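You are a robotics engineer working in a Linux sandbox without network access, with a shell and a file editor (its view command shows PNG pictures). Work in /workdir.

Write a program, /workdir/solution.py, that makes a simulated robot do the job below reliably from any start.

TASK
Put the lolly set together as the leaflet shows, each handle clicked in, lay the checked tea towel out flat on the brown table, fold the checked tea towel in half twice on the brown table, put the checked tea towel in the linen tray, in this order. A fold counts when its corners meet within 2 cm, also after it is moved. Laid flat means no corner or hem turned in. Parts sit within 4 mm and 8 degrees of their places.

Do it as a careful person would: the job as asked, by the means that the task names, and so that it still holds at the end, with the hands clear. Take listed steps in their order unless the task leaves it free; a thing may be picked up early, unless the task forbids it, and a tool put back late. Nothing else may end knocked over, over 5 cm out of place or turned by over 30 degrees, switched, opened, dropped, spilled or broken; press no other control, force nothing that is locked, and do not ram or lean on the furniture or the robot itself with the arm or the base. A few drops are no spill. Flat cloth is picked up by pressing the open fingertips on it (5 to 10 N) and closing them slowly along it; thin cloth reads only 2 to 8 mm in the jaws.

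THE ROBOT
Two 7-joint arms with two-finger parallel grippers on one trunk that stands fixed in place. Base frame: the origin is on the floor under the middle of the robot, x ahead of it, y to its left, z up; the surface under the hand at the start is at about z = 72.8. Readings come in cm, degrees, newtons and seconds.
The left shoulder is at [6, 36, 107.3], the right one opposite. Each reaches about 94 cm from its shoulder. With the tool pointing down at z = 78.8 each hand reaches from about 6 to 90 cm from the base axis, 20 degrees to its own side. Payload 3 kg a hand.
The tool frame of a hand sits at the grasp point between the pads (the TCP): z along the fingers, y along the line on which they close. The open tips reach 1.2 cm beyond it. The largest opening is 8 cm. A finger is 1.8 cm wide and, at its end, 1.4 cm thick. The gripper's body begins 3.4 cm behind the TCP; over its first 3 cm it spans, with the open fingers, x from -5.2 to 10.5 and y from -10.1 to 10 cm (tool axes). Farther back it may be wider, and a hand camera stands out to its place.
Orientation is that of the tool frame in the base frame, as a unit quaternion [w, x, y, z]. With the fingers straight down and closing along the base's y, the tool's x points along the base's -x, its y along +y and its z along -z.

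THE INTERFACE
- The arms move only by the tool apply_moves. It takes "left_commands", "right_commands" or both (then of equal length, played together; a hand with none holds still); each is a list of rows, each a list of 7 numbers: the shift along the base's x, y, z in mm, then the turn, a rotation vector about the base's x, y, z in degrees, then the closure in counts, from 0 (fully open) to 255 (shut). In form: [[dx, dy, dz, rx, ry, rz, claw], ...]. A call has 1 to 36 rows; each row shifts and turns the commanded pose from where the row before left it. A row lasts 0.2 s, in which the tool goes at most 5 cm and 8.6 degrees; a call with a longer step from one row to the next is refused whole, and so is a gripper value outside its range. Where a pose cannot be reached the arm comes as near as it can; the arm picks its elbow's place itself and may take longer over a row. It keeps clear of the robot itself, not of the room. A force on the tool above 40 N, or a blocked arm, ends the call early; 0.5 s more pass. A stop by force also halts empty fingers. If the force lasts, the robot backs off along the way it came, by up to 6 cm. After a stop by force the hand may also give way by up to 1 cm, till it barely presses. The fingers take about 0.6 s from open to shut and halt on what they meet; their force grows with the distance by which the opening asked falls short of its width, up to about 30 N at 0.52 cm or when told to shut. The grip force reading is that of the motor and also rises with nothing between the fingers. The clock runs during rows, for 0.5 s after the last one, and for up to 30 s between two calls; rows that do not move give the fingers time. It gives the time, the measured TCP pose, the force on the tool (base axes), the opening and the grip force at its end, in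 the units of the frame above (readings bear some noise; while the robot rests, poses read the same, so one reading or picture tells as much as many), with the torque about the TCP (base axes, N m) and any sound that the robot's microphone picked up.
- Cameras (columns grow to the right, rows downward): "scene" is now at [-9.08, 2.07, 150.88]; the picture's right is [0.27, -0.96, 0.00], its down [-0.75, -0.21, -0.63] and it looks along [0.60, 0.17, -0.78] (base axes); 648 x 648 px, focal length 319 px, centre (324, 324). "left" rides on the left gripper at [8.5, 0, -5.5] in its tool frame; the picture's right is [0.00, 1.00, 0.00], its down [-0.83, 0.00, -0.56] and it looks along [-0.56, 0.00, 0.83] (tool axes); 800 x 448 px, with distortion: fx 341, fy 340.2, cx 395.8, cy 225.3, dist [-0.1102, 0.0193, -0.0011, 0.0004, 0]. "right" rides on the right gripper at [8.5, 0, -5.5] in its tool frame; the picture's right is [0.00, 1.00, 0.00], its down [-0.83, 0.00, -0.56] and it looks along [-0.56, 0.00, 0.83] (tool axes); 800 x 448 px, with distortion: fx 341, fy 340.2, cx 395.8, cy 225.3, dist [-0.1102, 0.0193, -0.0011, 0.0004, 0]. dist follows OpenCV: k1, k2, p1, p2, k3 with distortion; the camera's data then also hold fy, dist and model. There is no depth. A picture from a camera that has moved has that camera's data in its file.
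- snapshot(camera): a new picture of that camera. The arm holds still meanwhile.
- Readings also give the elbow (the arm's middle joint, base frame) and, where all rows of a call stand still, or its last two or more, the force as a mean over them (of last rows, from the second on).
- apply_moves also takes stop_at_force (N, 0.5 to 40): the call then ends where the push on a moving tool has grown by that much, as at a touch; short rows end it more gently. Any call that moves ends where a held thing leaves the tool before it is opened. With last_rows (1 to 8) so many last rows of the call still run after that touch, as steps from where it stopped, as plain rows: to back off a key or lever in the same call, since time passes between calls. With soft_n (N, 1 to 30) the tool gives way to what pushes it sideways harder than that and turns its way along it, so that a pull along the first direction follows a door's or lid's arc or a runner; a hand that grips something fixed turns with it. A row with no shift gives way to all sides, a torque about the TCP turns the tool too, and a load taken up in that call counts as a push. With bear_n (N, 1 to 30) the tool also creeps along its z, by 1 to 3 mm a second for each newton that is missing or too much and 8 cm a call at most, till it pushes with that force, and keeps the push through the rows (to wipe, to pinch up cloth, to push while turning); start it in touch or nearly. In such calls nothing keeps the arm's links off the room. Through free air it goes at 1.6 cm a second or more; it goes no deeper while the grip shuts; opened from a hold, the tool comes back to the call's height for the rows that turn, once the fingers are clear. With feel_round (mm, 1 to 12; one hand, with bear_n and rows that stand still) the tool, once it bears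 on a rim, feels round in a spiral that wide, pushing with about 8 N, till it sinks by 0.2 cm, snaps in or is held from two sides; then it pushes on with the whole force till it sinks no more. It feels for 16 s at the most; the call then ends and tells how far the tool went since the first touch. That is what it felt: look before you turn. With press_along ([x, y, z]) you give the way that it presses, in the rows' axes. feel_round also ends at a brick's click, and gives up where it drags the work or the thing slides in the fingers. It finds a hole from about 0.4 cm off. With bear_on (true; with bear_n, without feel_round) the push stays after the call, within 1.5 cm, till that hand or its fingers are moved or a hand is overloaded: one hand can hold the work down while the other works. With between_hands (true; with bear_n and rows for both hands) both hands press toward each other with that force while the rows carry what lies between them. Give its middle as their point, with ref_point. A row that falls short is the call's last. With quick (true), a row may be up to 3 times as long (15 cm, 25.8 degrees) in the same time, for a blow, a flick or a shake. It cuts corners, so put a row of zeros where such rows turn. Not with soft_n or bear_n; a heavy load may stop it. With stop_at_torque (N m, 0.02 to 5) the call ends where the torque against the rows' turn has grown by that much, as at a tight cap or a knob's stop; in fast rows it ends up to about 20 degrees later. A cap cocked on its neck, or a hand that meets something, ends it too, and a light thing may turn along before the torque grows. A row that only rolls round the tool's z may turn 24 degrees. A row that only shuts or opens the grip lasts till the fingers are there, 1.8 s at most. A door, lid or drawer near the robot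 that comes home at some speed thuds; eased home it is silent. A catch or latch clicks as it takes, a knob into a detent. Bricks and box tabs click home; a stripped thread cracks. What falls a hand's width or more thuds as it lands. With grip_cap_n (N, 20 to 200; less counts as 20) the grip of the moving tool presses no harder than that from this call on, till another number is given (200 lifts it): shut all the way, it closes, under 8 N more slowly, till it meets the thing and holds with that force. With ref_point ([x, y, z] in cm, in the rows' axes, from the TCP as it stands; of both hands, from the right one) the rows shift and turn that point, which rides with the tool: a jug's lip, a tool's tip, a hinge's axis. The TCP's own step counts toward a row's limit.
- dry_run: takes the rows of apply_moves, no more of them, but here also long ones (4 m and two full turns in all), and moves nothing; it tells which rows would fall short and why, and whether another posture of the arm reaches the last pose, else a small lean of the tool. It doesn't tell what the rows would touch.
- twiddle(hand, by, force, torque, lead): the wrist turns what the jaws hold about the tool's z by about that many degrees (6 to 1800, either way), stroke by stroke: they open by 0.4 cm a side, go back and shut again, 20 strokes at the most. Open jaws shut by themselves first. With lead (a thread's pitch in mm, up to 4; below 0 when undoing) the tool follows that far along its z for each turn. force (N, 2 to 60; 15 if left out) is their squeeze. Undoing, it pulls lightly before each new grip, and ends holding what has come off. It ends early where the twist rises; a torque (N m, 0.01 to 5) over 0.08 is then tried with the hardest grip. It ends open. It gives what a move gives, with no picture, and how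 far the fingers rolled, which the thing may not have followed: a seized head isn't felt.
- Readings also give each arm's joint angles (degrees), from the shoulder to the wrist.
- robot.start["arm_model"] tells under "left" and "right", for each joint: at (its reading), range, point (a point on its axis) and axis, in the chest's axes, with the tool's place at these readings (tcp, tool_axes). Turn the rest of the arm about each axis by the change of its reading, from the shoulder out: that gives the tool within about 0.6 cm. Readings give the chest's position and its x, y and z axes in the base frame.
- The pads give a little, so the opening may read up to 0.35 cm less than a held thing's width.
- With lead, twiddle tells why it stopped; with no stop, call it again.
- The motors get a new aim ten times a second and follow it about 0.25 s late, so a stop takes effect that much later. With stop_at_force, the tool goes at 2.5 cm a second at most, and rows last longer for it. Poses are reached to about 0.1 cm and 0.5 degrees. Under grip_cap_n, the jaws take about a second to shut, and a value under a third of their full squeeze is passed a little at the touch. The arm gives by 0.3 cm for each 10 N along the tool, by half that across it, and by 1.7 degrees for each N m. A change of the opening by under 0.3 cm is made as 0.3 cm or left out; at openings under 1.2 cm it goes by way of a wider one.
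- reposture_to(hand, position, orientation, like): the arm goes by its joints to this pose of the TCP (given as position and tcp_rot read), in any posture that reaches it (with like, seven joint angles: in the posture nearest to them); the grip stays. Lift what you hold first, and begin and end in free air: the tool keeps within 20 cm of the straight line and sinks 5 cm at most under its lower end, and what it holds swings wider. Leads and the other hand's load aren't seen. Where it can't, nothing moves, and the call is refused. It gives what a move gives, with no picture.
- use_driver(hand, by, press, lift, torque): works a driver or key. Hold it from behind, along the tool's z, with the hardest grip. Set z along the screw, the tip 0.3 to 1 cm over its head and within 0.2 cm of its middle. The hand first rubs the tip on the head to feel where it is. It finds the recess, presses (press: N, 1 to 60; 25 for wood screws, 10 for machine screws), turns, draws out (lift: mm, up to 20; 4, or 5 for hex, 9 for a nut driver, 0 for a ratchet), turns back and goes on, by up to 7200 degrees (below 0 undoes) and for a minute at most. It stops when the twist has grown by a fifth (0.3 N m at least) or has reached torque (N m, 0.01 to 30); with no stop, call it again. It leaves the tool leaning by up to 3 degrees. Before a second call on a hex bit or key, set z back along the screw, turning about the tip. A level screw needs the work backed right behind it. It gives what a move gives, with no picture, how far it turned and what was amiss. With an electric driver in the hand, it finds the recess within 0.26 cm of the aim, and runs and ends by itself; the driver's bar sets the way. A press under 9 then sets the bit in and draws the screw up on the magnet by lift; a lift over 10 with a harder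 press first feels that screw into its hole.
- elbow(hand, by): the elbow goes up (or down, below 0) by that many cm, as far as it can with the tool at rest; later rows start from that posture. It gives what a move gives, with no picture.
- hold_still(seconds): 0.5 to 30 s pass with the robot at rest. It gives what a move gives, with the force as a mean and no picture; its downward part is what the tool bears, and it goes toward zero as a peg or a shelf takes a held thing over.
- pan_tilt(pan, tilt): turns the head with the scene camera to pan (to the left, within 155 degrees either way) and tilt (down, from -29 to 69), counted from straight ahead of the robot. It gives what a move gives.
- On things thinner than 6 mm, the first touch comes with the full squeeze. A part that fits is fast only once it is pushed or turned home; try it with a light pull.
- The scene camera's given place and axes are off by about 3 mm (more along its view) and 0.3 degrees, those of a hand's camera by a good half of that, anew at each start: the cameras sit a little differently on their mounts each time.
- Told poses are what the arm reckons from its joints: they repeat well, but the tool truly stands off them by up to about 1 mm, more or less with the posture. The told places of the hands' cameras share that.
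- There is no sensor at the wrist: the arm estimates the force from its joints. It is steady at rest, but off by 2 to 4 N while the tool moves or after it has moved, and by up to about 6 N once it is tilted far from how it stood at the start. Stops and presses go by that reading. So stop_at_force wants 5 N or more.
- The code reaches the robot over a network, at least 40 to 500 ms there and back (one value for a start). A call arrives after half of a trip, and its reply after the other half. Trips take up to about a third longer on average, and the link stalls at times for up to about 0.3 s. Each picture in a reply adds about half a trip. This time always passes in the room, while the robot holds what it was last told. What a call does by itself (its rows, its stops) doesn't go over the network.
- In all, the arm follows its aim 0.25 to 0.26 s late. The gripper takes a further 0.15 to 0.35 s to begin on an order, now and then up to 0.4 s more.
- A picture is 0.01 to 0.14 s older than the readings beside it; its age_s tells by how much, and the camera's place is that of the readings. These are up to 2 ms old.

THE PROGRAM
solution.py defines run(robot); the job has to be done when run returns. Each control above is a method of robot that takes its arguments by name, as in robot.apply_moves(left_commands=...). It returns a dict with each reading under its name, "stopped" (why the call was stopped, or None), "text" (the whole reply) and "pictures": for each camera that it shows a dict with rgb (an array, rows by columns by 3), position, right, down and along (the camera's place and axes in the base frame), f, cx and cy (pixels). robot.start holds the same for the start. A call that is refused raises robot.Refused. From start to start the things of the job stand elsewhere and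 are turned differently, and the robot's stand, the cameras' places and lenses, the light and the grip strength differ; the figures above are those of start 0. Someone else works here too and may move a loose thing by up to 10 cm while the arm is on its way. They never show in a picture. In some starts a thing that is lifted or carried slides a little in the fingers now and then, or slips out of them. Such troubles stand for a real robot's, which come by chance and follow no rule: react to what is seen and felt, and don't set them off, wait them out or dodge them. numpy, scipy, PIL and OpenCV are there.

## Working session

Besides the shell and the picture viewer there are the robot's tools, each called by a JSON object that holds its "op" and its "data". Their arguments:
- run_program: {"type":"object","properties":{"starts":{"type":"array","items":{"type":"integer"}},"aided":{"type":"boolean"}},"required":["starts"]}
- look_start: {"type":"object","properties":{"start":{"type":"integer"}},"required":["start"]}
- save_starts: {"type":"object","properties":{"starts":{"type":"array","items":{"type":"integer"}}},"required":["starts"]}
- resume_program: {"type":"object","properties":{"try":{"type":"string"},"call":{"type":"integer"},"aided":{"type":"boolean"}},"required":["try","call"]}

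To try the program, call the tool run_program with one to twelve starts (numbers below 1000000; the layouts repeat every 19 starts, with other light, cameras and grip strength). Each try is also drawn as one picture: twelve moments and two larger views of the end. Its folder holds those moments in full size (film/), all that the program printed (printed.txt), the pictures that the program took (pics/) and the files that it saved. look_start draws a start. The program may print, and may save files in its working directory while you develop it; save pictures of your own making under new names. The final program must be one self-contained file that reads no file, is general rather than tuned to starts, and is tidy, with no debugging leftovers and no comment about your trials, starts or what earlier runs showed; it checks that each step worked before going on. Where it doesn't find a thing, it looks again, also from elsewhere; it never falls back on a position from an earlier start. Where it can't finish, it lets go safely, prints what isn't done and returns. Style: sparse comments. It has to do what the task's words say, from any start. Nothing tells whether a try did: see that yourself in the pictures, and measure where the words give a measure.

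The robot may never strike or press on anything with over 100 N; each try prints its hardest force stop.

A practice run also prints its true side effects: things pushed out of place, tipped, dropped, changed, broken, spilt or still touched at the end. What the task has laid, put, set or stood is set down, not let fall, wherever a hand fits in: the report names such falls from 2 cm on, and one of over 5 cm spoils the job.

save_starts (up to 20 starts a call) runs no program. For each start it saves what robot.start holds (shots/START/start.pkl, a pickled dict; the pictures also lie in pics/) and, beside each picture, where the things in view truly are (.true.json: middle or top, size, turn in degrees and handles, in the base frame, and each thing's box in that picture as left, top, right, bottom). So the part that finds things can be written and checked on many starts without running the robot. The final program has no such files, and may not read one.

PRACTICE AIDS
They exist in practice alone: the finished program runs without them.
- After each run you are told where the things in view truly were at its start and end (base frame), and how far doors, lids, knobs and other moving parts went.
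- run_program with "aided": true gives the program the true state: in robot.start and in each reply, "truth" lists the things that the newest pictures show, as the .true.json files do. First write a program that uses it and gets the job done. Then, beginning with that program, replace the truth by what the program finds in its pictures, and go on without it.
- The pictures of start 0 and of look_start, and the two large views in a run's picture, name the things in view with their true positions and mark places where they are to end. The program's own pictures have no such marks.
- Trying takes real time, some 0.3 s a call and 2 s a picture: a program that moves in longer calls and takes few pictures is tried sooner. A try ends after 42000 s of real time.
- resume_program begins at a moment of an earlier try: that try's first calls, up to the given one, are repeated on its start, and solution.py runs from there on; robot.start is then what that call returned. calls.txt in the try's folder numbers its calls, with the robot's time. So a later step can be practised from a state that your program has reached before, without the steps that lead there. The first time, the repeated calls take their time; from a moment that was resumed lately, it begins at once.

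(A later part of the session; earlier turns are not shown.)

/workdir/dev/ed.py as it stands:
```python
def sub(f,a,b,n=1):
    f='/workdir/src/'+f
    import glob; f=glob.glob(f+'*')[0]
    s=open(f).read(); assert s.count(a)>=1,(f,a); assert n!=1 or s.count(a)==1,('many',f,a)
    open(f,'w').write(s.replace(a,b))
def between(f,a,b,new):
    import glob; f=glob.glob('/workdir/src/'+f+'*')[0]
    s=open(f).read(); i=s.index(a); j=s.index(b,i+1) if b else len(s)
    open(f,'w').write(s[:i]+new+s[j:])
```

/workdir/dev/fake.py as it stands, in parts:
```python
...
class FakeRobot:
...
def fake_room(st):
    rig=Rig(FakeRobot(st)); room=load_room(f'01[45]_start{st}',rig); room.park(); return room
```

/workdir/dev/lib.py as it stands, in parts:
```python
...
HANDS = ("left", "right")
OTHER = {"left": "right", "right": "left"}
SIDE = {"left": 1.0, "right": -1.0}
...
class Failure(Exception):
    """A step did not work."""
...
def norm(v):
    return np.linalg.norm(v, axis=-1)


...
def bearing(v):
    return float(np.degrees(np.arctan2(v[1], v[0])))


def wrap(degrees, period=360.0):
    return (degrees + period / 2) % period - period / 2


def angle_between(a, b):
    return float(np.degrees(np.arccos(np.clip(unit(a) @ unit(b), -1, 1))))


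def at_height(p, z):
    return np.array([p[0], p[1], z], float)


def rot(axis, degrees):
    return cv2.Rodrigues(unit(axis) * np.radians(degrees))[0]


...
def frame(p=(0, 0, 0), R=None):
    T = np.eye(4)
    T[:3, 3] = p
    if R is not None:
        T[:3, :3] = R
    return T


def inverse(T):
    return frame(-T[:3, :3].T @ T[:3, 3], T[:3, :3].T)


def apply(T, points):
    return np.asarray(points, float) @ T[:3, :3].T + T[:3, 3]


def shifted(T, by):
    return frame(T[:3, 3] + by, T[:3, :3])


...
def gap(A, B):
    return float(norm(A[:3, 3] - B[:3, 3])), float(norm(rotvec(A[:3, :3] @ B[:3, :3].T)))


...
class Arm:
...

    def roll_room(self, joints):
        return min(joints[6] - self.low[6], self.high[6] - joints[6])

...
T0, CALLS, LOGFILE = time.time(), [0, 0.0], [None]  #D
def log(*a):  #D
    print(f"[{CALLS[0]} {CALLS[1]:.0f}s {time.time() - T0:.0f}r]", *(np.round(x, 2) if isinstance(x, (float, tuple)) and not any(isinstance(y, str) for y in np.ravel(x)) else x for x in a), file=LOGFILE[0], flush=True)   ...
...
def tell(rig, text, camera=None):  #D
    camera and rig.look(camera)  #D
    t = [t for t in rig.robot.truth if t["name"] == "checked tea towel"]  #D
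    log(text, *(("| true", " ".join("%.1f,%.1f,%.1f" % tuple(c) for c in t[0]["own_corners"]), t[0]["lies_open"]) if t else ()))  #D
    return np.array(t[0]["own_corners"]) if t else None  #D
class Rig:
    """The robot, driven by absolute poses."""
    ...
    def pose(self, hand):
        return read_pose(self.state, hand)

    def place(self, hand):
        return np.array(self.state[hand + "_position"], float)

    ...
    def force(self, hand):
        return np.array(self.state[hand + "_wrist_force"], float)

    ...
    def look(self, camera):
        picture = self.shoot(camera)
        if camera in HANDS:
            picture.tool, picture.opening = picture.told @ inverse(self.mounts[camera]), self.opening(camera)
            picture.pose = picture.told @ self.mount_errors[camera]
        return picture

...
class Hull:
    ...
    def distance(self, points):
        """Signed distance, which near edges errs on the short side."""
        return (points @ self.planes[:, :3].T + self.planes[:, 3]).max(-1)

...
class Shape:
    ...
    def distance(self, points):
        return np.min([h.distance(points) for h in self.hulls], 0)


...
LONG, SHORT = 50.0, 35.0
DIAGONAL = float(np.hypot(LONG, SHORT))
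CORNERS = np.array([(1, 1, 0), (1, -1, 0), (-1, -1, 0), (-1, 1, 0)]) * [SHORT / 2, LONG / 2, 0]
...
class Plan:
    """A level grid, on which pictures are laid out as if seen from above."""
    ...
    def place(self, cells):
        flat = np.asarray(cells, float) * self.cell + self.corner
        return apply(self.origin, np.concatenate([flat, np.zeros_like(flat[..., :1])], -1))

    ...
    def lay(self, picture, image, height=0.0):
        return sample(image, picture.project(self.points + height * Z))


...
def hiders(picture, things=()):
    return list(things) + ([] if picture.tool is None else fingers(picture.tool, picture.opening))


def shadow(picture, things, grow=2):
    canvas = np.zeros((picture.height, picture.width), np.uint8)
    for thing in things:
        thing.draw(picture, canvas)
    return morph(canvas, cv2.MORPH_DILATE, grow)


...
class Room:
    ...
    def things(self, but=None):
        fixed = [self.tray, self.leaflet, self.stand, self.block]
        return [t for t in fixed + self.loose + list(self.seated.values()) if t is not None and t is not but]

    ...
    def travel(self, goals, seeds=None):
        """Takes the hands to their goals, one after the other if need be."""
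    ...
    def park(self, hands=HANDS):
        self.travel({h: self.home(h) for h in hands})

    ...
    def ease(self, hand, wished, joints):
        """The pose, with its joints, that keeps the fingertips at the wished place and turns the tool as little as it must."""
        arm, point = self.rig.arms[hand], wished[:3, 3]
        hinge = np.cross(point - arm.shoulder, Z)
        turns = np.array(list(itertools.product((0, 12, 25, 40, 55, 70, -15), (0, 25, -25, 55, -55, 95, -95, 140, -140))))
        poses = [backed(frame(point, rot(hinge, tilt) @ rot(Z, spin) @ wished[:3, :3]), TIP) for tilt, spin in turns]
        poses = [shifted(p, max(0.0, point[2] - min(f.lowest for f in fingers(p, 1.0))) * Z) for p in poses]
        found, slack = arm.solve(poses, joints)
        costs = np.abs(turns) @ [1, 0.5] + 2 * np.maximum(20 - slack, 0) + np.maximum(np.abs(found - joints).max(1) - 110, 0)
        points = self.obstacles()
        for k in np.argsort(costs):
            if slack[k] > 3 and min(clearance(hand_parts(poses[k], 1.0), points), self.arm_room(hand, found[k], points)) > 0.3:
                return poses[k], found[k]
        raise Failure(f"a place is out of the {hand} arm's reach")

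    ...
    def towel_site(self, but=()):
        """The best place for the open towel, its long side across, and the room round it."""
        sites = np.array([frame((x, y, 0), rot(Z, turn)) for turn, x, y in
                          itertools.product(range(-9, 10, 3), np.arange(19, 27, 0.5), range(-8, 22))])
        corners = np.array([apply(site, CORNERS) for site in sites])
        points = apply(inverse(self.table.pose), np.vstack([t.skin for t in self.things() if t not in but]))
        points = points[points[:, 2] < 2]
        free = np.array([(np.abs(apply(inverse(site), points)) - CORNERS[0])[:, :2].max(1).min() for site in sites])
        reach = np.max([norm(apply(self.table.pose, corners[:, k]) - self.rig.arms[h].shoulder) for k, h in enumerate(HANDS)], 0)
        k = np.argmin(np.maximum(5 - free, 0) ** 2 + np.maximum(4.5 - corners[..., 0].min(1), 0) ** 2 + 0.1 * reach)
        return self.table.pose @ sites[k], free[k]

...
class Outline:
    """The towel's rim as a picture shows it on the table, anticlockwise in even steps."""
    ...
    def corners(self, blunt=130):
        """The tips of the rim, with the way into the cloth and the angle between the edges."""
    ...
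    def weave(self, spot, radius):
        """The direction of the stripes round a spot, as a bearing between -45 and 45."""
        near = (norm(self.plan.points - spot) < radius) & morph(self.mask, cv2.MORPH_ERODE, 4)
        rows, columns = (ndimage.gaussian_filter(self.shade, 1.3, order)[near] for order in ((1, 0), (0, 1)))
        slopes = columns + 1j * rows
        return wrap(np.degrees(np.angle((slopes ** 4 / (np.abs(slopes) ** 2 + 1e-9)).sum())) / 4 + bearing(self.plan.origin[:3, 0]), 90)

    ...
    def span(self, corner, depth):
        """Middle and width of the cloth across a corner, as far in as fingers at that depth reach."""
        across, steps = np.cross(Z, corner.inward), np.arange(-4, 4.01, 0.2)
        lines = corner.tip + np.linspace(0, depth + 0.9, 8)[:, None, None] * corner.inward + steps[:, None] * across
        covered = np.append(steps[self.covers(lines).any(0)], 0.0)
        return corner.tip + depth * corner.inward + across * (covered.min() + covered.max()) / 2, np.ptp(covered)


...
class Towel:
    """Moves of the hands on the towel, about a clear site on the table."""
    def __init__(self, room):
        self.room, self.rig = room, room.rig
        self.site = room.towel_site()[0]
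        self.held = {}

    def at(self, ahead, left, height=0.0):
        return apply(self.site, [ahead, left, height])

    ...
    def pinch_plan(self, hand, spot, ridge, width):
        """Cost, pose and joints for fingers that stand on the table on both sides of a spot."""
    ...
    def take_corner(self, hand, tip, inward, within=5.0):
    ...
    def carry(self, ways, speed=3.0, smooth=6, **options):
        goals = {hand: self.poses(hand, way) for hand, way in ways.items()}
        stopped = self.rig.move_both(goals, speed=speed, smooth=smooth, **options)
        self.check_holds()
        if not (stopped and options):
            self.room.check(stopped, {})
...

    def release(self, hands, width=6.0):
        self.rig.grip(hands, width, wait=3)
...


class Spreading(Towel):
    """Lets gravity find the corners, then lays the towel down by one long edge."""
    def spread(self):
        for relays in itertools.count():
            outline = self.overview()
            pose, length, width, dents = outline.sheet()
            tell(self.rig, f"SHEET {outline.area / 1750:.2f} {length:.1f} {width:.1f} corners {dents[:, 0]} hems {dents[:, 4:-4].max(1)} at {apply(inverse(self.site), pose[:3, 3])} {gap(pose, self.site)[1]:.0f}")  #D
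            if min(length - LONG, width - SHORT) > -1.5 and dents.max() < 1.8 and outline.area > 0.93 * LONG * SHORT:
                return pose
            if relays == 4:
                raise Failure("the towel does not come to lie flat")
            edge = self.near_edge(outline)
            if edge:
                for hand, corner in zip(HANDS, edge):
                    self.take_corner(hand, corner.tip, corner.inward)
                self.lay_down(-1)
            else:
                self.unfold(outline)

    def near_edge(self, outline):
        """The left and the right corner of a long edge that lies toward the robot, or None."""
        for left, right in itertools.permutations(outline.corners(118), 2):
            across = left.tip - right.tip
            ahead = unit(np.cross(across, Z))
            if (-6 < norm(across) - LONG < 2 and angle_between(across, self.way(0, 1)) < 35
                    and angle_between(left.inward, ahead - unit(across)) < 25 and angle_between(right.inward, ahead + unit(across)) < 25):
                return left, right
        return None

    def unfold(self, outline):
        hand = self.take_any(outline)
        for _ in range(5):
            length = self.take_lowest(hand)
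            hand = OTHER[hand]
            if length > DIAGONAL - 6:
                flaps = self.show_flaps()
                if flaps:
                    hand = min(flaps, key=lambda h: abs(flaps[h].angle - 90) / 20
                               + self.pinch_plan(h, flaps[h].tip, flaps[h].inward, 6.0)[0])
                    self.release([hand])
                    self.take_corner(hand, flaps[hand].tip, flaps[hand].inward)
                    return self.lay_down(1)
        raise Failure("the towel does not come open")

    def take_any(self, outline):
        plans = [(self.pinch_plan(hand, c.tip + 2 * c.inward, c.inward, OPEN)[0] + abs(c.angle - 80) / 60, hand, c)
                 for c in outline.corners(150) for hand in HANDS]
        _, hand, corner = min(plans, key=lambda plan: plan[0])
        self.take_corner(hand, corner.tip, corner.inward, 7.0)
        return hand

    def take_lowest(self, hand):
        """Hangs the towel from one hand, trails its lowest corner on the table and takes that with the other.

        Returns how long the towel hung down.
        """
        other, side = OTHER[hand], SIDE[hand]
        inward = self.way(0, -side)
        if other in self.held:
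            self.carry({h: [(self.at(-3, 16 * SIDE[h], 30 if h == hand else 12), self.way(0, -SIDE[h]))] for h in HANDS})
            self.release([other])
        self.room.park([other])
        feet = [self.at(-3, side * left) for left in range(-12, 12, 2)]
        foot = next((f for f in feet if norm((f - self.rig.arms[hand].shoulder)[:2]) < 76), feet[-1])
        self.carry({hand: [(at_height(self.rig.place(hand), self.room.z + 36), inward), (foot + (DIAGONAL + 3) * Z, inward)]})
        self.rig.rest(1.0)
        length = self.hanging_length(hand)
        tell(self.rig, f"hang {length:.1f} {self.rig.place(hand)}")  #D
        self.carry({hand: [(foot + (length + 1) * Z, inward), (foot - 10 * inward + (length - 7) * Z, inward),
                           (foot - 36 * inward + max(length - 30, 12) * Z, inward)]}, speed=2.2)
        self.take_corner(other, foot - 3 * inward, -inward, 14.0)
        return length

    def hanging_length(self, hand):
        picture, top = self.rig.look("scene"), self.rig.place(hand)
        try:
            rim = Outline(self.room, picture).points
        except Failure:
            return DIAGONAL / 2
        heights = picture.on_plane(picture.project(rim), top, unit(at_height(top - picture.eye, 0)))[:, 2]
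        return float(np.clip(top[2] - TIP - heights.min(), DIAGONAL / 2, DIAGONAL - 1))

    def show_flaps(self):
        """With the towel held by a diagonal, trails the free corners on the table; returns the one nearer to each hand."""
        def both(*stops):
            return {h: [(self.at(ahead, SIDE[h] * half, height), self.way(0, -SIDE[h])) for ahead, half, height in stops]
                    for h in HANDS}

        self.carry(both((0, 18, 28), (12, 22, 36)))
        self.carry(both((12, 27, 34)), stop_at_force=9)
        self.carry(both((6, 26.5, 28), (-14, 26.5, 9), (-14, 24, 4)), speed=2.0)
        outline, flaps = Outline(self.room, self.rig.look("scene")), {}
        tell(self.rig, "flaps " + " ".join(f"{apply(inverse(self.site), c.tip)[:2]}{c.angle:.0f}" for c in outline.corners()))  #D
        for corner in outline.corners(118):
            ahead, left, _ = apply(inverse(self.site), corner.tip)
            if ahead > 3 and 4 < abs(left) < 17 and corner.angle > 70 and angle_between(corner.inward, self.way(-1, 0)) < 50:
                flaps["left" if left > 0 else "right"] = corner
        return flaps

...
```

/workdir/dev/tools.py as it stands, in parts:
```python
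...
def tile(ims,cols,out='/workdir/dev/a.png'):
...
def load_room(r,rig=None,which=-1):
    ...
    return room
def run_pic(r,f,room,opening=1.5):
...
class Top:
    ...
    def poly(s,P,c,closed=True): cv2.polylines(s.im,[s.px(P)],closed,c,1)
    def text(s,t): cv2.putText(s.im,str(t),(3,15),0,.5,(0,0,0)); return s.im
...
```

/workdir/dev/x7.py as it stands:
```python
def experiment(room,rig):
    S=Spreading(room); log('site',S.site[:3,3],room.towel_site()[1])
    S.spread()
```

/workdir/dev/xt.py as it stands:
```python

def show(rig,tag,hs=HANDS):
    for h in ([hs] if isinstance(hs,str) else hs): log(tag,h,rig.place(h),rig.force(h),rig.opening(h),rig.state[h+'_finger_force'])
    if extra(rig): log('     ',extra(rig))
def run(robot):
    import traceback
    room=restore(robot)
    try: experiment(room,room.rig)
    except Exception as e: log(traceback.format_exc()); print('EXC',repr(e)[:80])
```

View /workdir/dev/a.png

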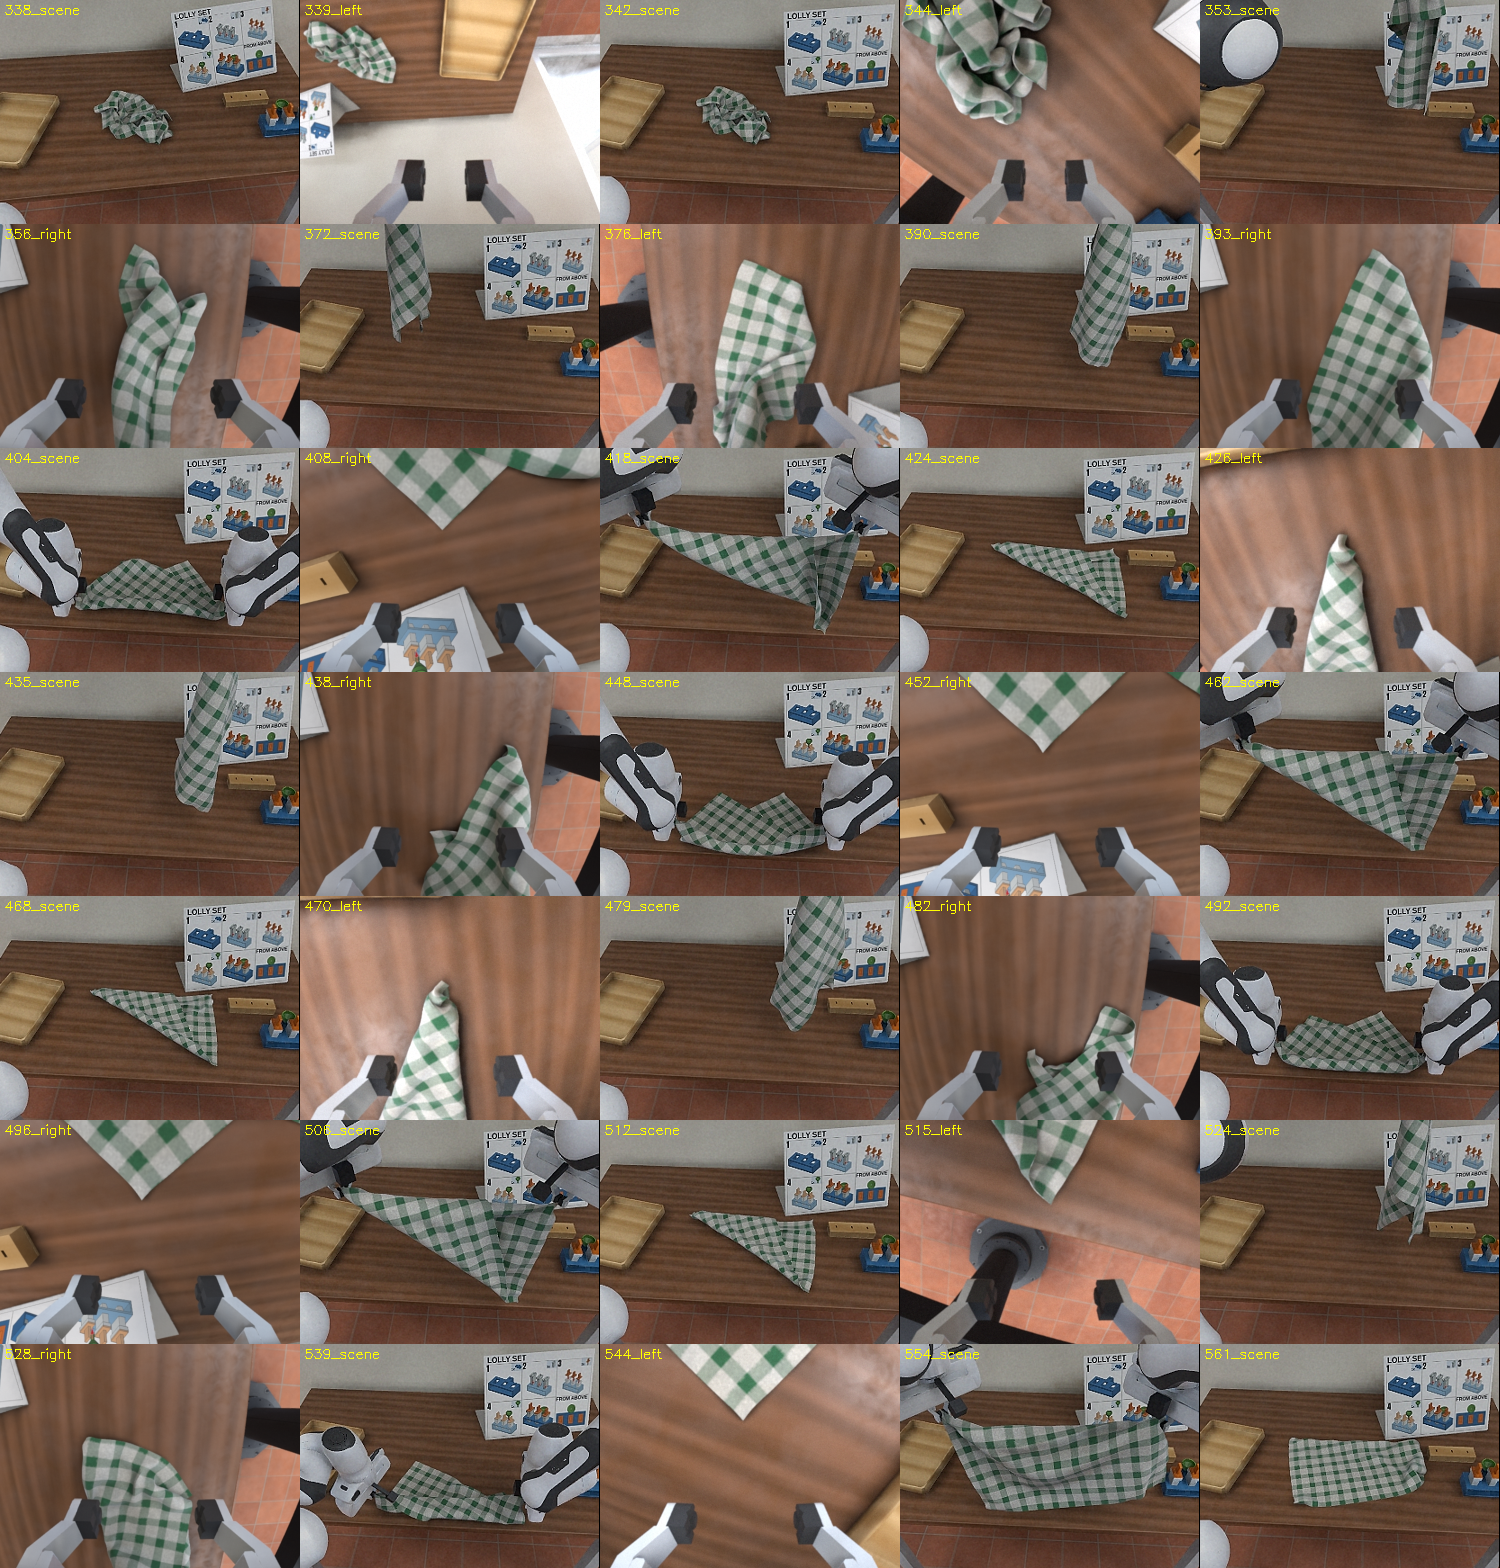

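```bash
cd /workdir/dev; cat fake.py | head -60; cat > v.py <<'E'
from tools import *
r='031_start13'; room=load_room(r); room.hidden=lambda p:shadow(p,hiders(p,room.things(room.tray)),3)
S=Towel.__new__(Towel); S.site=frame([59.95,10.83,73.14],rot(Z,6))
ims=[]
for n in (404,448,492,539):
    p=run_pic(r,n,room); o=Outline(room,p)
    print(n,'mid',[round(o.weave(S.at(*a),5)) for a in ((-7,0),(-9,0),(-5,0),(-8,8),(-8,-8))],[(np.round(apply(inverse(S.site),c.tip)[:2]).tolist(),round(c.angle),round(wrap(bearing(c.inward)-45,90)),round(o.weave(c.tip,7))) for c in o.corners(150)])
    pl=Plan(S.site@frame(R=rot(Z,90))@frame(R=rot(Y,180)),(-35,35),(-25,20),.1); ims.append(pl.lay(p,p.rgb)[::-1,:,::-1])
tile(ims,2)
E
OMP_NUM_THREADS=1 python3 v.py
```

```text
from tools import *
import lib
class FakeRobot:
    class Refused(Exception): pass
    def __init__(s,st):
        s.start=pickle.load(open(f'/workdir/shots/{st}/start.pkl','rb')); s.arms={h:Arm(s.start,h) for h in HANDS}
        s.q={h:np.array(s.start[h+'_joint angles']) for h in HANDS}; s.T={h:read_pose(s.start,h) for h in HANDS}; s.w={h:8 for h in HANDS}; s.t=0; s.floor={h:0 for h in HANDS}; s.rep=0
    def snapshot(s,camera): return s.start
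    def reply(s):
        r=dict(stopped=None,text='',clock=s.t); lib.CALLS[1]=s.t
        for h in HANDS:
            x,y,z,w=Rotation.from_matrix(s.T[h][:3,:3]).as_quat()
            r.update({h+'_position':s.T[h][:3,3],h+'_tcp_rot':[w,x,y,z],h+'_gripper_width':max(s.w[h],s.floor[h]),h+'_wrist_force':[0,0,0],h+'_joint angles':s.q[h]})
        return r
    def apply_moves(s,**k):
        for h in HANDS:
            for r in k.get(h+'_commands',[]):
                n=len(k[h+'_commands'])
                s.T[h]=frame(s.T[h][:3,3]+np.array(r[:3])/10,cv2.Rodrigues(np.radians(r[3:6]))[0]@s.T[h][:3,:3]); s.w[h]=8*(1-r[6]/255)
                q,sl=s.arms[h].solve(s.T[h],s.q[h],rounds=8); s.q[h]=q[0]
        s.t+=.2*n+.8; return s.reply()
    def reposture_to(s,hand,position,orientation,like):
        s.q[hand]=np.array(like); s.t+=3; s.rep+=1; return s.reply()
    def hold_still(s,seconds): return s.reply()
def fake_room(st):
    rig=Rig(FakeRobot(st)); room=load_room(f'01[45]_start{st}',rig); room.park(); return room
404 mid [-25, -28, -28, -26, -33] [([-4.0, -21.0], 100, -6, -34), ([10.0, -12.0], 96, 38, 29), ([10.0, 6.0], 146, -41, -30), ([8.0, 12.0], 141, 5, -28), ([-3.0, 23.0], 66, 7, -41), ([13.0, 28.0], 141, -3, 17), ([-18.0, 27.0], 102, -2, 31), ([-15.0, 23.0], 135, 35, 37), ([-16.0, -20.0], 149, -31, -20), ([-18.0, -25.0], 107, 27, 13)]
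448 mid [-32, -30, -34, -27, -39] [([5.0, -11.0], 90, 40, 45), ([4.0, 12.0], 100, -30, -25), ([13.0, 28.0], 137, -6, 16), ([31.0, 47.0], 145, -20, 20), ([-18.0, 26.0], 102, -4, -7), ([-18.0, 22.0], 126, 10, 38), ([-18.0, -25.0], 112, 29, 25)]
492 mid [-26, -26, -25, -28, -30] [([-3.0, -21.0], 13, 39, 40), ([8.0, -10.0], 84, 38, 40), ([4.0, 16.0], 105, -13, -19), ([-3.0, 24.0], 30, -15, 45), ([13.0, 28.0], 142, -6, 18), ([30.0, 49.0], 140, -1, 27), ([-18.0, 26.0], 103, 0, 15), ([-18.0, -25.0], 103, 16, -42)]
539 mid [-11, -16, -14, -12, -23] [([-7.0, -21.0], 124, 39, -21), ([-7.0, -16.0], 150, -33, -14), ([6.0, 14.0], 93, -17, -21), ([3.0, 23.0], 142, -33, -12), ([12.0, 28.0], 85, 45, -8), ([23.0, 46.0], 143, -44, -44), ([23.0, 51.0], 134, -8, 7), ([17.0, 61.0], 132, 12, 7), ([-16.0, 46.0], 140, -20, -33), ([-12.0, 42.0], 139, 40, -22), ([-11.0, 40.0], 139, -16, -20), ([-20.0, 31.0], 103, -21, -30), ([-12.0, 26.0], 114, 28, -16), ([-16.0, 23.0], 139, 10, -19), ([-20.0, 8.0], 144, -39, -11), ([-18.0, -23.0], 105, 9, -19), ([-18.0, -25.0], 102, 14, -15)]
```

View /workdir/dev/a.png

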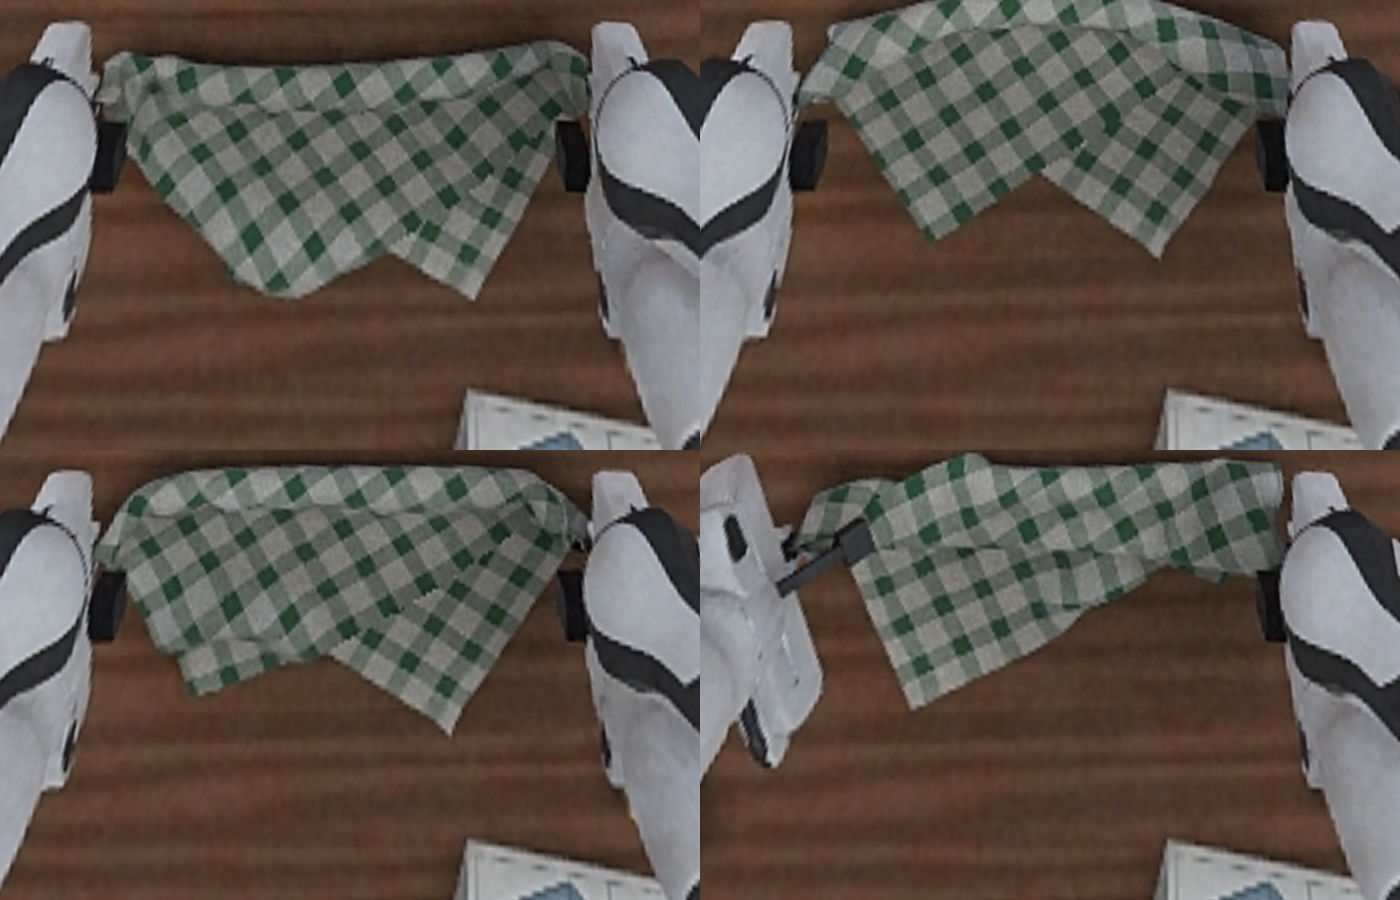

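```bash
cd /workdir/dev; grep -n "def make_room" -A42 ../src/22_lolly.py; cat > v.py <<'E'
from fake import *
lib.LOGFILE[0]=open('/dev/null','w')
ims=[]
for st in range(19):
    rig=Rig(FakeRobot(st)); room=load_room(f'01[45]_start{st}',rig)
    site,free=room.towel_site(but=[room.stand]+room.loose+list(room.seated.values()))
    C=apply(site,CORNERS); loc=inverse(room.table.pose)@site
    print(st,'front',room.table.pose[:2,3],'yaw %.0f'%bearing(room.table.pose[:3,0]),'site',loc[:2,3],'%.0f'%bearing(loc[:3,0]),'free %.1f'%free,'reach',[round(float(norm((C[k]-rig.arms[h].shoulder)[:2]))) for k,h in enumerate(HANDS)],'near x',C[2:,0])
    t=Top(room,1.7); t.poly(C,(0,160,0)); ims.append(t.text(st))
tile(ims,5)
E
OMP_NUM_THREADS=1 python3 v.py
```

```text
86:    def make_room(self):
87-        """Slides the finished set aside if it stands where the towel is to lie; tells whether it did."""
88-        room, rig, stand = self.room, self.rig, self.room.stand
89-        load = [stand, *room.seated.values()]
90-        sheet = Thing(SHEET, room.towel_site(load)[0])
91-        rim = stand.skin[np.abs(STAND.skin[:, 2] - 1) < 0.45]
92-        now = sheet.distance(rim).min()
93-        log("room", now)  #D
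94-        if now > 9:
95-            return False
96-        others = [t for t in room.things() if t not in load]
97-        points, moves = skin_of(others), []
98-        for x, y, turn in itertools.product(range(-30, 21, 2), range(-40, 1, 2), (0, 12, -12, 24, -24)):
99-            pose = frame(stand.pose[:3, 3] + [x, y, 0], rot(Z, turn) @ stand.pose[:3, :3])
100-            there = apply(pose @ inverse(stand.pose), rim)
101-            free = min(sheet.distance(there).min(), 12)
102-            if free > now + 2 and room.rim_distance(there).min() > 2.5:
103-                cost = np.hypot(x, y) + abs(turn) / 5 - 4 * free
104-                moves += [(cost, blend(stand.pose, pose, 0.5), pose), (cost + 3, shifted(pose, [-0.2 * x, -0.8 * y, 0]), pose)]
105-        plans = sorted((plan for g in SHIFTS[STAND] for plan in self.pick_plans("right", stand, [g])), key=lambda plan: plan[0])
106-        for _, bend, pose in sorted(moves, key=lambda move: move[0]):
107-            steps = [blend(a, b, share) @ inverse(stand.pose) for a, b in ((stand.pose, bend), (bend, pose))
108-                     for share in np.linspace(0.2, 1, 5)]
109-            if min(clearance(others, apply(step, rim)) for step in steps) < min(1.2, clearance(others, rim)):
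110-                continue
111-            for plan in plans:
112-                tools = [step @ stand.pose @ plan[3].pose for step in steps]
113-                joints, slack = rig.arms["right"].solve(tools + [backed(tools[-1], 9)], plan[4])
114-                if slack.min() > 6 and all(min(clearance(hand_parts(t, OPEN), points), room.arm_room("right", q, points)) > 0.6
115-                                           for t, q in zip(tools, joints)):
116-                    self.take(*plan[1:])
117-                    hold = room.carried.pop("right")[1]
118-                    log("slide stand", stand.middle, pose[:3, 3], gap(pose, stand.pose))  #D
119-                    rig.move("right", [shifted(p @ hold, 0.1 * Z) for p in (stand.pose, bend, pose)], speed=0.8, turn=2.0)
120-                    stand.pose = rig.pose("right") @ inverse(hold)
121-                    self.reseat()
122-                    self.let_go("right", 1.4)
123-                    return True
124-        return False
125-
126-    def fill(self, index):
127-        shape = SEATS[index][0]
128-        settings = [g for g in SETTINGS[shape] if self.setting_pose(index, g.pose, g.width)]
0 front [34.39 18.06] yaw 11 site [19. -3.] -0 free 1.4 reach [61, 77] near x [41.32 31.57]
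1 front [42.88  3.84] yaw -9 site [23.5  0. ] 3 free 4.9 reach [81, 75] near x [46.07 51.3 ]
2 front [36.21  2.97] yaw 1 site [22. -2.] 0 free 3.3 reach [70, 71] near x [41.07 40.41]
3 front [36.9   5.31] yaw 10 site [22. -0.] -0 free 5.5 reach [65, 78] near x [45.88 36.77]
4 front [36.8   5.98] yaw -12 site [23.5 -3. ] 3 free 2.1 reach [76, 67] near x [37.96 45.79]
5 front [32.11  3.81] yaw -11 site [22.  1.] 0 free 5.1 reach [71, 61] near x [31.84 41.6 ]
6 front [31.81 17.5 ] yaw 12 site [22.  1.] -0 free 4.6 reach [61, 79] near x [41.2 30.8]
7 front [41.22 -9.62] yaw -10 site [22.  2.] 0 free 5.4 reach [83, 70] near x [41.76 50.22]
8 front [34.7  -3.95] yaw -1 site [22.  3.] -3 free 3.8 reach [71, 67] near x [37.64 40.91]
9 front [26.7  -4.35] yaw -1 site [21.  1.] -0 free 4.2 reach [61, 59] near x [29.88 30.54]
10 front [36.16 20.56] yaw 15 site [26.5  6. ] 6 free 2.9 reach [67, 95] near x [52.83 34.91]
11 front [33.09 11.03] yaw 13 site [19.  1.] -3 free 0.6 reach [59, 74] near x [38.68 29.57]
12 front [44.29 -6.86] yaw -12 site [22. -1.] 0 free 4.3 reach [86, 72] near x [43.29 53.68]
13 front [40.14 12.77] yaw 6 site [19.5 -4. ] 0 free 2.1 reach [69, 78] near x [45.16 39.93]
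14 front [40.66 -9.62] yaw -11 site [22. -1.] 0 free 3.7 reach [84, 69] near x [40.   49.75]
15 front [42.66  1.62] yaw -13 site [24. -2.] 6 free 3.3 reach [82, 74] near x [45.31 51.19]
16 front [42.6  10.33] yaw -14 site [24. -3.] 6 free 2.4 reach [81, 74] near x [44.22 51.4 ]
17 front [37.12 17.51] yaw 8 site [22. -2.] 0 free 3.3 reach [68, 81] near x [45.45 38.28]
18 front [ 39.16 -12.34] yaw -10 site [23.5 -1. ] 3 free 2.9 reach [83, 71] near x [41.47 47.99]
```

View /workdir/dev/a.png

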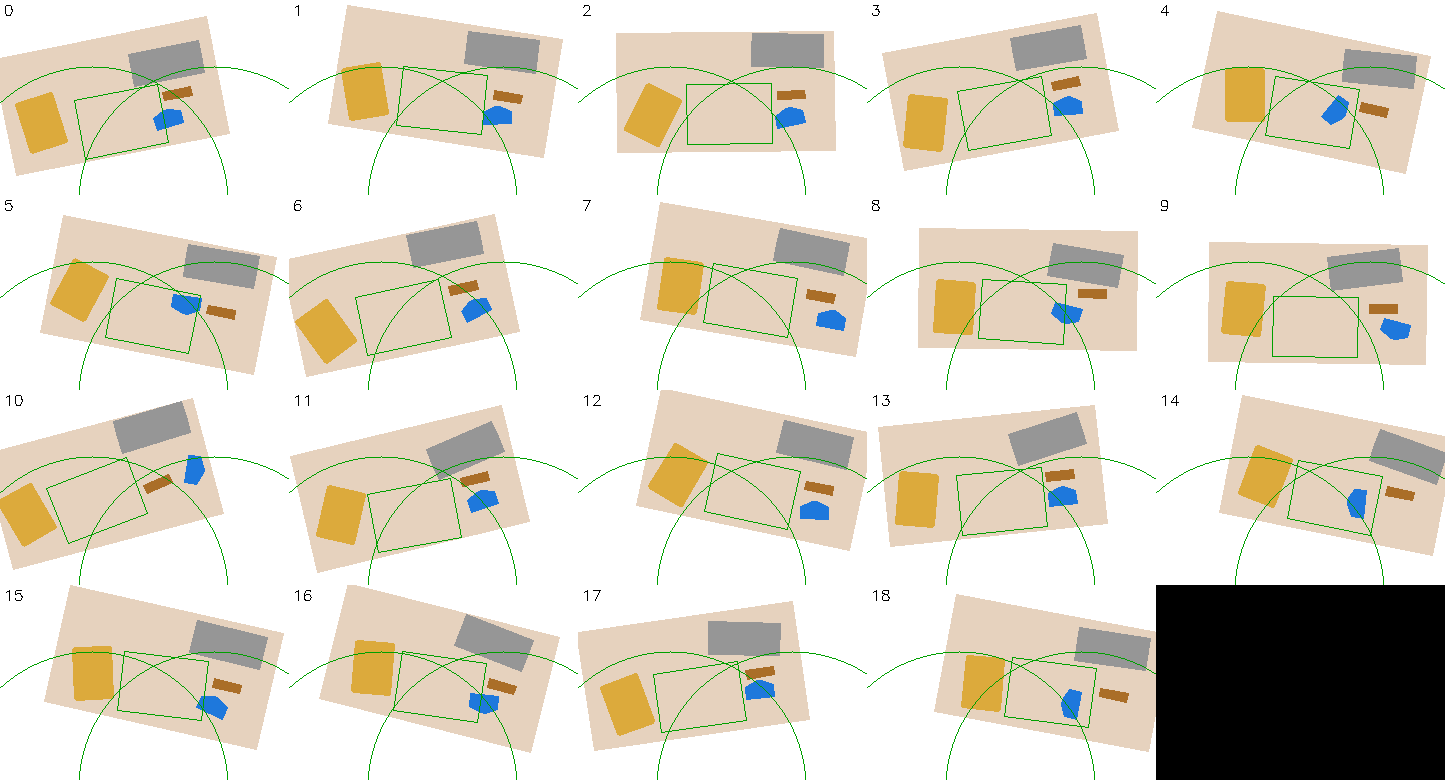

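```bash
cd /workdir/dev; cat ed.py; cat > e.py <<'E'
from ed import *
sub('18','''        reach = np.max([norm(apply(self.table.pose, corners[:, k]) - self.rig.arms[h].shoulder) for k, h in enumerate(HANDS)], 0)
        k = np.argmin(np.maximum(5 - free, 0) ** 2 + np.maximum(4.5 - corners[..., 0].min(1), 0) ** 2 + 0.1 * reach)
''','''        reach = np.max([self.rig.arms[h].span(apply(self.table.pose, corners[:, k])) for k, h in enumerate(HANDS)], 0)
        lacks = np.maximum([5 - free, 4.5 - corners[..., 0].min(1), (reach - 82) / 2], 0)
        k = np.argmin((lacks ** 2).sum(0) + 0.1 * reach)
''')
sub('00','''    def roll_room(self''','''    def span(self, points):
        return norm((points - self.shoulder)[..., :2])

    def roll_room(self''')
sub('18','(0, 12, 25, 40, 55, 70, -15)','(0, 12, 25, 40, 55, 70, -15, -30, -45)')
sub('32','''        self.held = {}

''','''        self.edge = -(inverse(room.table.pose) @ self.site)[0, 3]
        self.centre = float(np.clip(-self.site[1, 3], -8, 8))
        self.held = {}

''')
between('32','    def unfold(self, outline):','    def take_any(self','''    def unfold(self, outline):
        hand = self.take_any(outline)
        for _ in range(7):
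            length = self.take_lowest(hand)
            hand = OTHER[hand]
            for _ in range(2 * (length > DIAGONAL - 8)):
                if self.stretch() < DIAGONAL - 7:
                    break
                top, corner = self.show_flap()
                if corner:
                    self.release([top])
                    self.take_corner(top, corner.tip, corner.inward)
                    return self.lay_down()
        raise Failure("the towel does not come open")

''')
between('32','        other, side = OTHER[hand], SIDE[hand]','    def hanging_length(self','''        other, side = OTHER[hand], SIDE[hand]
        inward = self.way(0, -side)
        if other in self.held:
            self.carry({h: [(self.at(0, self.centre + 14 * SIDE[h], 20 if h == hand else 10), self.way(0, -SIDE[h]))] for h in HANDS})
            self.release([other])
        self.room.park([other])
        feet = [self.at(0, self.centre + side * left) for left in range(-14, 12, 2)]
        foot = next((f for f in feet if self.rig.arms[hand].span(f) < 80), feet[-1])
        self.carry({hand: [(at_height(self.rig.place(hand), self.room.z + 36), inward), (foot + (DIAGONAL + 3) * Z, inward)]})
        length = self.hanging_length(hand)
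        tell(self.rig, f"hang {length:.1f} {self.rig.place(hand)}")  #D
        self.carry({hand: [(foot - way * inward + max(length + height, 14) * Z, inward)
                           for way, height in ((0, 1), (28, -13), (42, -24))]}, speed=2.2)
        rim = Outline(self.room, self.rig.look("scene")).points
        self.take_corner(other, rim[np.argmax(rim @ inward)], -inward, 8.0)
        return length

''')
between('32','    def show_flaps(self):',None,'''    def diagonal(self, *stops):
        return {h: [(self.at(ahead, self.centre / 2 + SIDE[h] * half, height), self.way(0, -SIDE[h])) for ahead, half, height in stops]
                for h in HANDS}

    def stretch(self):
        """Pulls the towel taut between the hands; returns their distance."""
        self.carry(self.diagonal((0, 19, 28), (13, 21, 37)))
        self.carry(self.diagonal((13, DIAGONAL / 2 - 2.5, 35)), stop_at_force=9)
        log("stretch", norm(self.rig.place("left") - self.rig.place("right")), self.rig.force("left"), self.rig.force("right"), self.rig.state["stopped"])  #D
        return norm(self.rig.place("left") - self.rig.place("right"))

    def show_flap(self):
        """Trails the free corners of the diagonally held towel on the table; returns the upper one and the hand next to it."""
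        self.carry(self.diagonal((11, 27, 29), (-1, 27, 23), (self.edge + 5, 27, 9), (self.edge + 4, 25, 5)), speed=2.0)
        outline = Outline(self.room, self.rig.look("scene"))
        slant = wrap(outline.weave(self.at(self.edge + 13, self.centre / 2), 5) - bearing(self.way(1, 0)), 90)
        top = "left" if slant < 0 else "right"
        tell(self.rig, f"flaps {slant:.0f} " + " ".join(f"{apply(inverse(self.site), c.tip)[:2] - [self.edge, self.centre / 2]}{c.angle:.0f}" for c in outline.corners()))  #D
        expected = self.at(self.edge + 29, self.centre / 2 + 10.5 * SIDE[top])
        return top, next((c for c in outline.corners(110) if norm(c.tip - expected) < 9 and c.angle > 70
                          and angle_between(c.inward, self.way(-1, 0)) < 45), None)

    def long_edge(self, toward, *stops):
        return {h: [(self.at(ahead, SIDE[h] * (LONG / 2 - slack), height), self.way(-toward, -SIDE[h])) for ahead, slack, height in stops]
                for h in HANDS}

    def lay_down(self):
        """Draws the towel, held by a long edge, over the table's rim onto the site."""
        self.carry(self.long_edge(1, (-3, 5, 28), (self.edge + 3, 3.5, SHORT + 4)))
        self.carry(self.long_edge(1, (self.edge + 3, 1.6, SHORT + 3)), stop_at_force=9)
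        self.carry(self.long_edge(1, (self.edge - 5, 1.6, SHORT + 3), (self.edge - 5, 1.6, SHORT - 8)), speed=1.5)
        tell(self.rig, f"sheet {self.rig.force('left')} {self.rig.force('right')}", "scene")  #D
        self.carry(self.long_edge(1, (11, 1.6, 5), (SHORT / 2 - 1.2, 1.6, 0.6)), speed=2.0, smooth=4)
        self.release(HANDS)

''')
between('32','            edge = self.near_edge(outline)','    def near_edge(self','''            if relays:  #D
                return  #D
            self.unfold(outline)

''')
E
python3 e.py; ./build.sh /tmp/ctx.py dev/xt.py dev/x7.py; cat m13.py | head -50
```

```text
def sub(f,a,b,n=1):
    f='/workdir/src/'+f
    import glob; f=glob.glob(f+'*')[0]
    s=open(f).read(); assert s.count(a)>=1,(f,a); assert n!=1 or s.count(a)==1,('many',f,a)
    open(f,'w').write(s.replace(a,b))
def between(f,a,b,new):
    import glob; f=glob.glob('/workdir/src/'+f+'*')[0]
    s=open(f).read(); i=s.index(a); j=s.index(b,i+1) if b else len(s)
    open(f,'w').write(s[:i]+new+s[j:])
2148 solution.py
from fake import *
ims=[]
for st in range(19):
    room=fake_room(st); room.loose=[]
    site,free=room.towel_site([room.stand])
    T=Top(room,1.5); T.poly(apply(site,np.array([(1,1,0),(1,-1,0),(-1,-1,0),(-1,1,0)])*[17.5,25,0]),(0,0,0))
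    s2,f2=room.towel_site()
    T.poly(apply(s2,np.array([(1,1,0),(1,-1,0),(-1,-1,0),(-1,1,0)])*[17.5,25,0]),(0,0,255))
    ims.append(T.text(f'{st} {free:.1f} {f2:.1f}'))
tile(ims,5)
```

```bash
cd /workdir/dev; cat > m14.py <<'E'
from fake import *
lib.LOGFILE[0]=open('/dev/null','w')
lib.tell=lambda *a:None
class O:
    def __init__(s,*a): raise KeyError
lib.Outline=O
for st in map(int,sys.argv[1:]):
    room=fake_room(st); room.loose=[]; room.stand=None; rig=room.rig; rig.robot.floor={h:.2 for h in HANDS}
    S=Spreading(room); out=[]
    ease=room.ease
    def e2(hand,w,j):
        p,q=ease(hand,w,j); d=gap(p,w)[1]
        if d>1: out.append(f'{hand[0]}{d:.0f}')
        return p,q
    room.ease=e2; S.hanging_length=lambda h:57
    def tr(name,f):
        out.append('|'+name)
        try: f()
        except KeyError: pass
        except Failure as e: out.append('FAIL '+str(e))
    def pin(h,spot,ridge):
        c,t,q=S.pinch_plan(h,spot,ridge,6)
        if t is None: raise Failure('pinch')
        room.travel({h:shifted(t,5*Z)},{h:q}); S.held[h]=180.*(t[:3,0]@ridge>0); out.append(f'c{c:.1f}/{S.held[h]:.0f}')
    tr('any',lambda:pin('left',S.at(0,5),S.way(0,-1)))
    for h in HANDS:
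        tr('low',lambda:S.take_lowest(h)); tr('p',lambda:pin(OTHER[h],at_height(rig.place(h),room.z)-28*S.way(0,SIDE[h]),S.way(0,SIDE[h])))
    tr('str',S.stretch); tr('show',S.show_flap)
    top=HANDS[st%2]
    tr('top',lambda:(S.release([top]),pin(top,S.at(S.edge+29,S.centre/2+10.5*SIDE[top]),S.way(-1,0))))
    tr('lay',S.lay_down)
    print(st,'%.1f %.0f'%(S.edge,S.centre),' '.join(out))
E
export OMP_NUM_THREADS=1; (timeout 550 python3 m14.py 0 1 2 3 4 5 6 7 8 > /tmp/a.txt 2>&1 &  timeout 550 python3 m14.py 9 10 11 12 13 14 15 16 17 18 > /tmp/b.txt 2>&1; wait); cat /tmp/a.txt /tmp/b.txt
```

```text
0 -19.0 -8 |any c0.0/0 |low l25 l12 |p c0.0/0 |low r40 r40 |p c0.0/0 |str |show l30 l30 |top c0.0/180 |lay l15 l30 r55
1 -23.5 -0 |any c0.0/0 |low l40 l40 |p c0.0/0 |low r55 r40 |p c0.0/0 |str l12 l12 |show |top c0.0/180 |lay l12
2 -22.0 -1 |any c0.0/0 |low l40 l25 |p c0.0/0 |low r40 r25 |p c0.0/0 |str |show l15 l15 r15 |top c0.0/180 |lay l15 r15
3 -22.0 -8 |any c0.0/0 |low l40 l25 |p c0.0/0 |low r40 r25 |p c0.0/0 |str |show l15 l15 |top c0.0/180 |lay l30
4 -23.0 2 |any c0.0/0 |low l25 l25 |p c0.0/0 |low r40 r25 |p c0.0/0 |str |show r15 r15 |top c0.0/180 |lay l15 r15 r12
5 -22.0 -0 |any c0.0/0 |low l25 l12 |p c0.0/0 |low r25 r25 |p c0.0/0 |str |show l15 l15 r30 r30 |top c0.0/180 |lay l15 r15
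6 -22.0 -8 |any c0.0/0 |low l12 |p c0.0/0 |low r55 r40 |p c0.0/0 |str |show l30 l30 |top c0.0/180 |lay l30
7 -23.0 8 |any c0.0/0 |low l55 l40 |p c0.0/0 |low r40 r40 |p c0.0/0 |str l12 l12 |show |top c0.0/180 |lay r15 l28
8 -22.0 1 |any c0.0/0 |low l25 l25 |p c0.0/0 |low r40 r25 |p c0.0/0 |str |show l15 r15 r15 |top c0.0/180 |lay l15 r30 r12
9 -21.0 4 |any c0.0/0 |low l25 l12 |p c0.0/0 |low r25 r12 |p c0.0/0 |str |show l30 l30 r30 r30 |top c0.0/180 |lay l15 l30 r15 r45
10 -21.0 -8 |any c0.0/0 |low l12 |p c0.0/0 |low r55 r40 |p c0.0/0 |str r25 r12 |show l30 l30 r12 |top c0.0/180 |lay l15 l30 r12 r35
11 -19.0 -8 |any c0.0/0 |low l25 l12 |p c0.0/0 |low r40 r25 |p c0.0/0 |str |show l30 l30 |top c0.0/180 |lay l15 l30 r28
12 -21.0 8 |any c0.0/0 |low l55 l40 |p c0.0/0 |low r40 r40 |p c0.0/0 |str l25 l12 |show l12 |top c0.0/180 |lay r15 l35
13 -19.5 -8 |any c0.0/0 |low l40 l25 |p c0.0/0 |low r40 r25 |p c0.0/0 |str |show |top c0.0/180 |lay l15 r12
14 -21.5 8 |any c0.0/0 |low l55 l40 |p c0.0/0 |low r40 r25 |p c0.0/0 |str l12 l12 |show r15 r15 |top c0.0/180 |lay r30 l28
15 -24.0 6 |any c0.0/0 |low l40 l40 |p c0.0/0 |low r55 r40 |p c0.0/0 |str l12 l12 |show |top c0.0/180 |lay r15 l12 r12
16 -24.0 -2 |any c0.0/0 |low l40 l25 |p c0.0/0 |low r40 r40 |p c0.0/0 |str l12 |show |top c0.0/180 |lay r15 l12 r12
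17 -22.0 -8 |any c0.0/0 |low l25 l12 |p c0.0/0 |low r55 r40 |p c0.0/0 |str r12 |show l15 l15 |top c0.0/180 |lay l30 r12
18 -23.5 8 |any c0.0/0 |low l55 l40 |p c0.0/0 |low r40 r25 |p c0.0/0 |str l12 l12 |show r15 r15 |top c0.0/180 |lay r30 l28 r35
```

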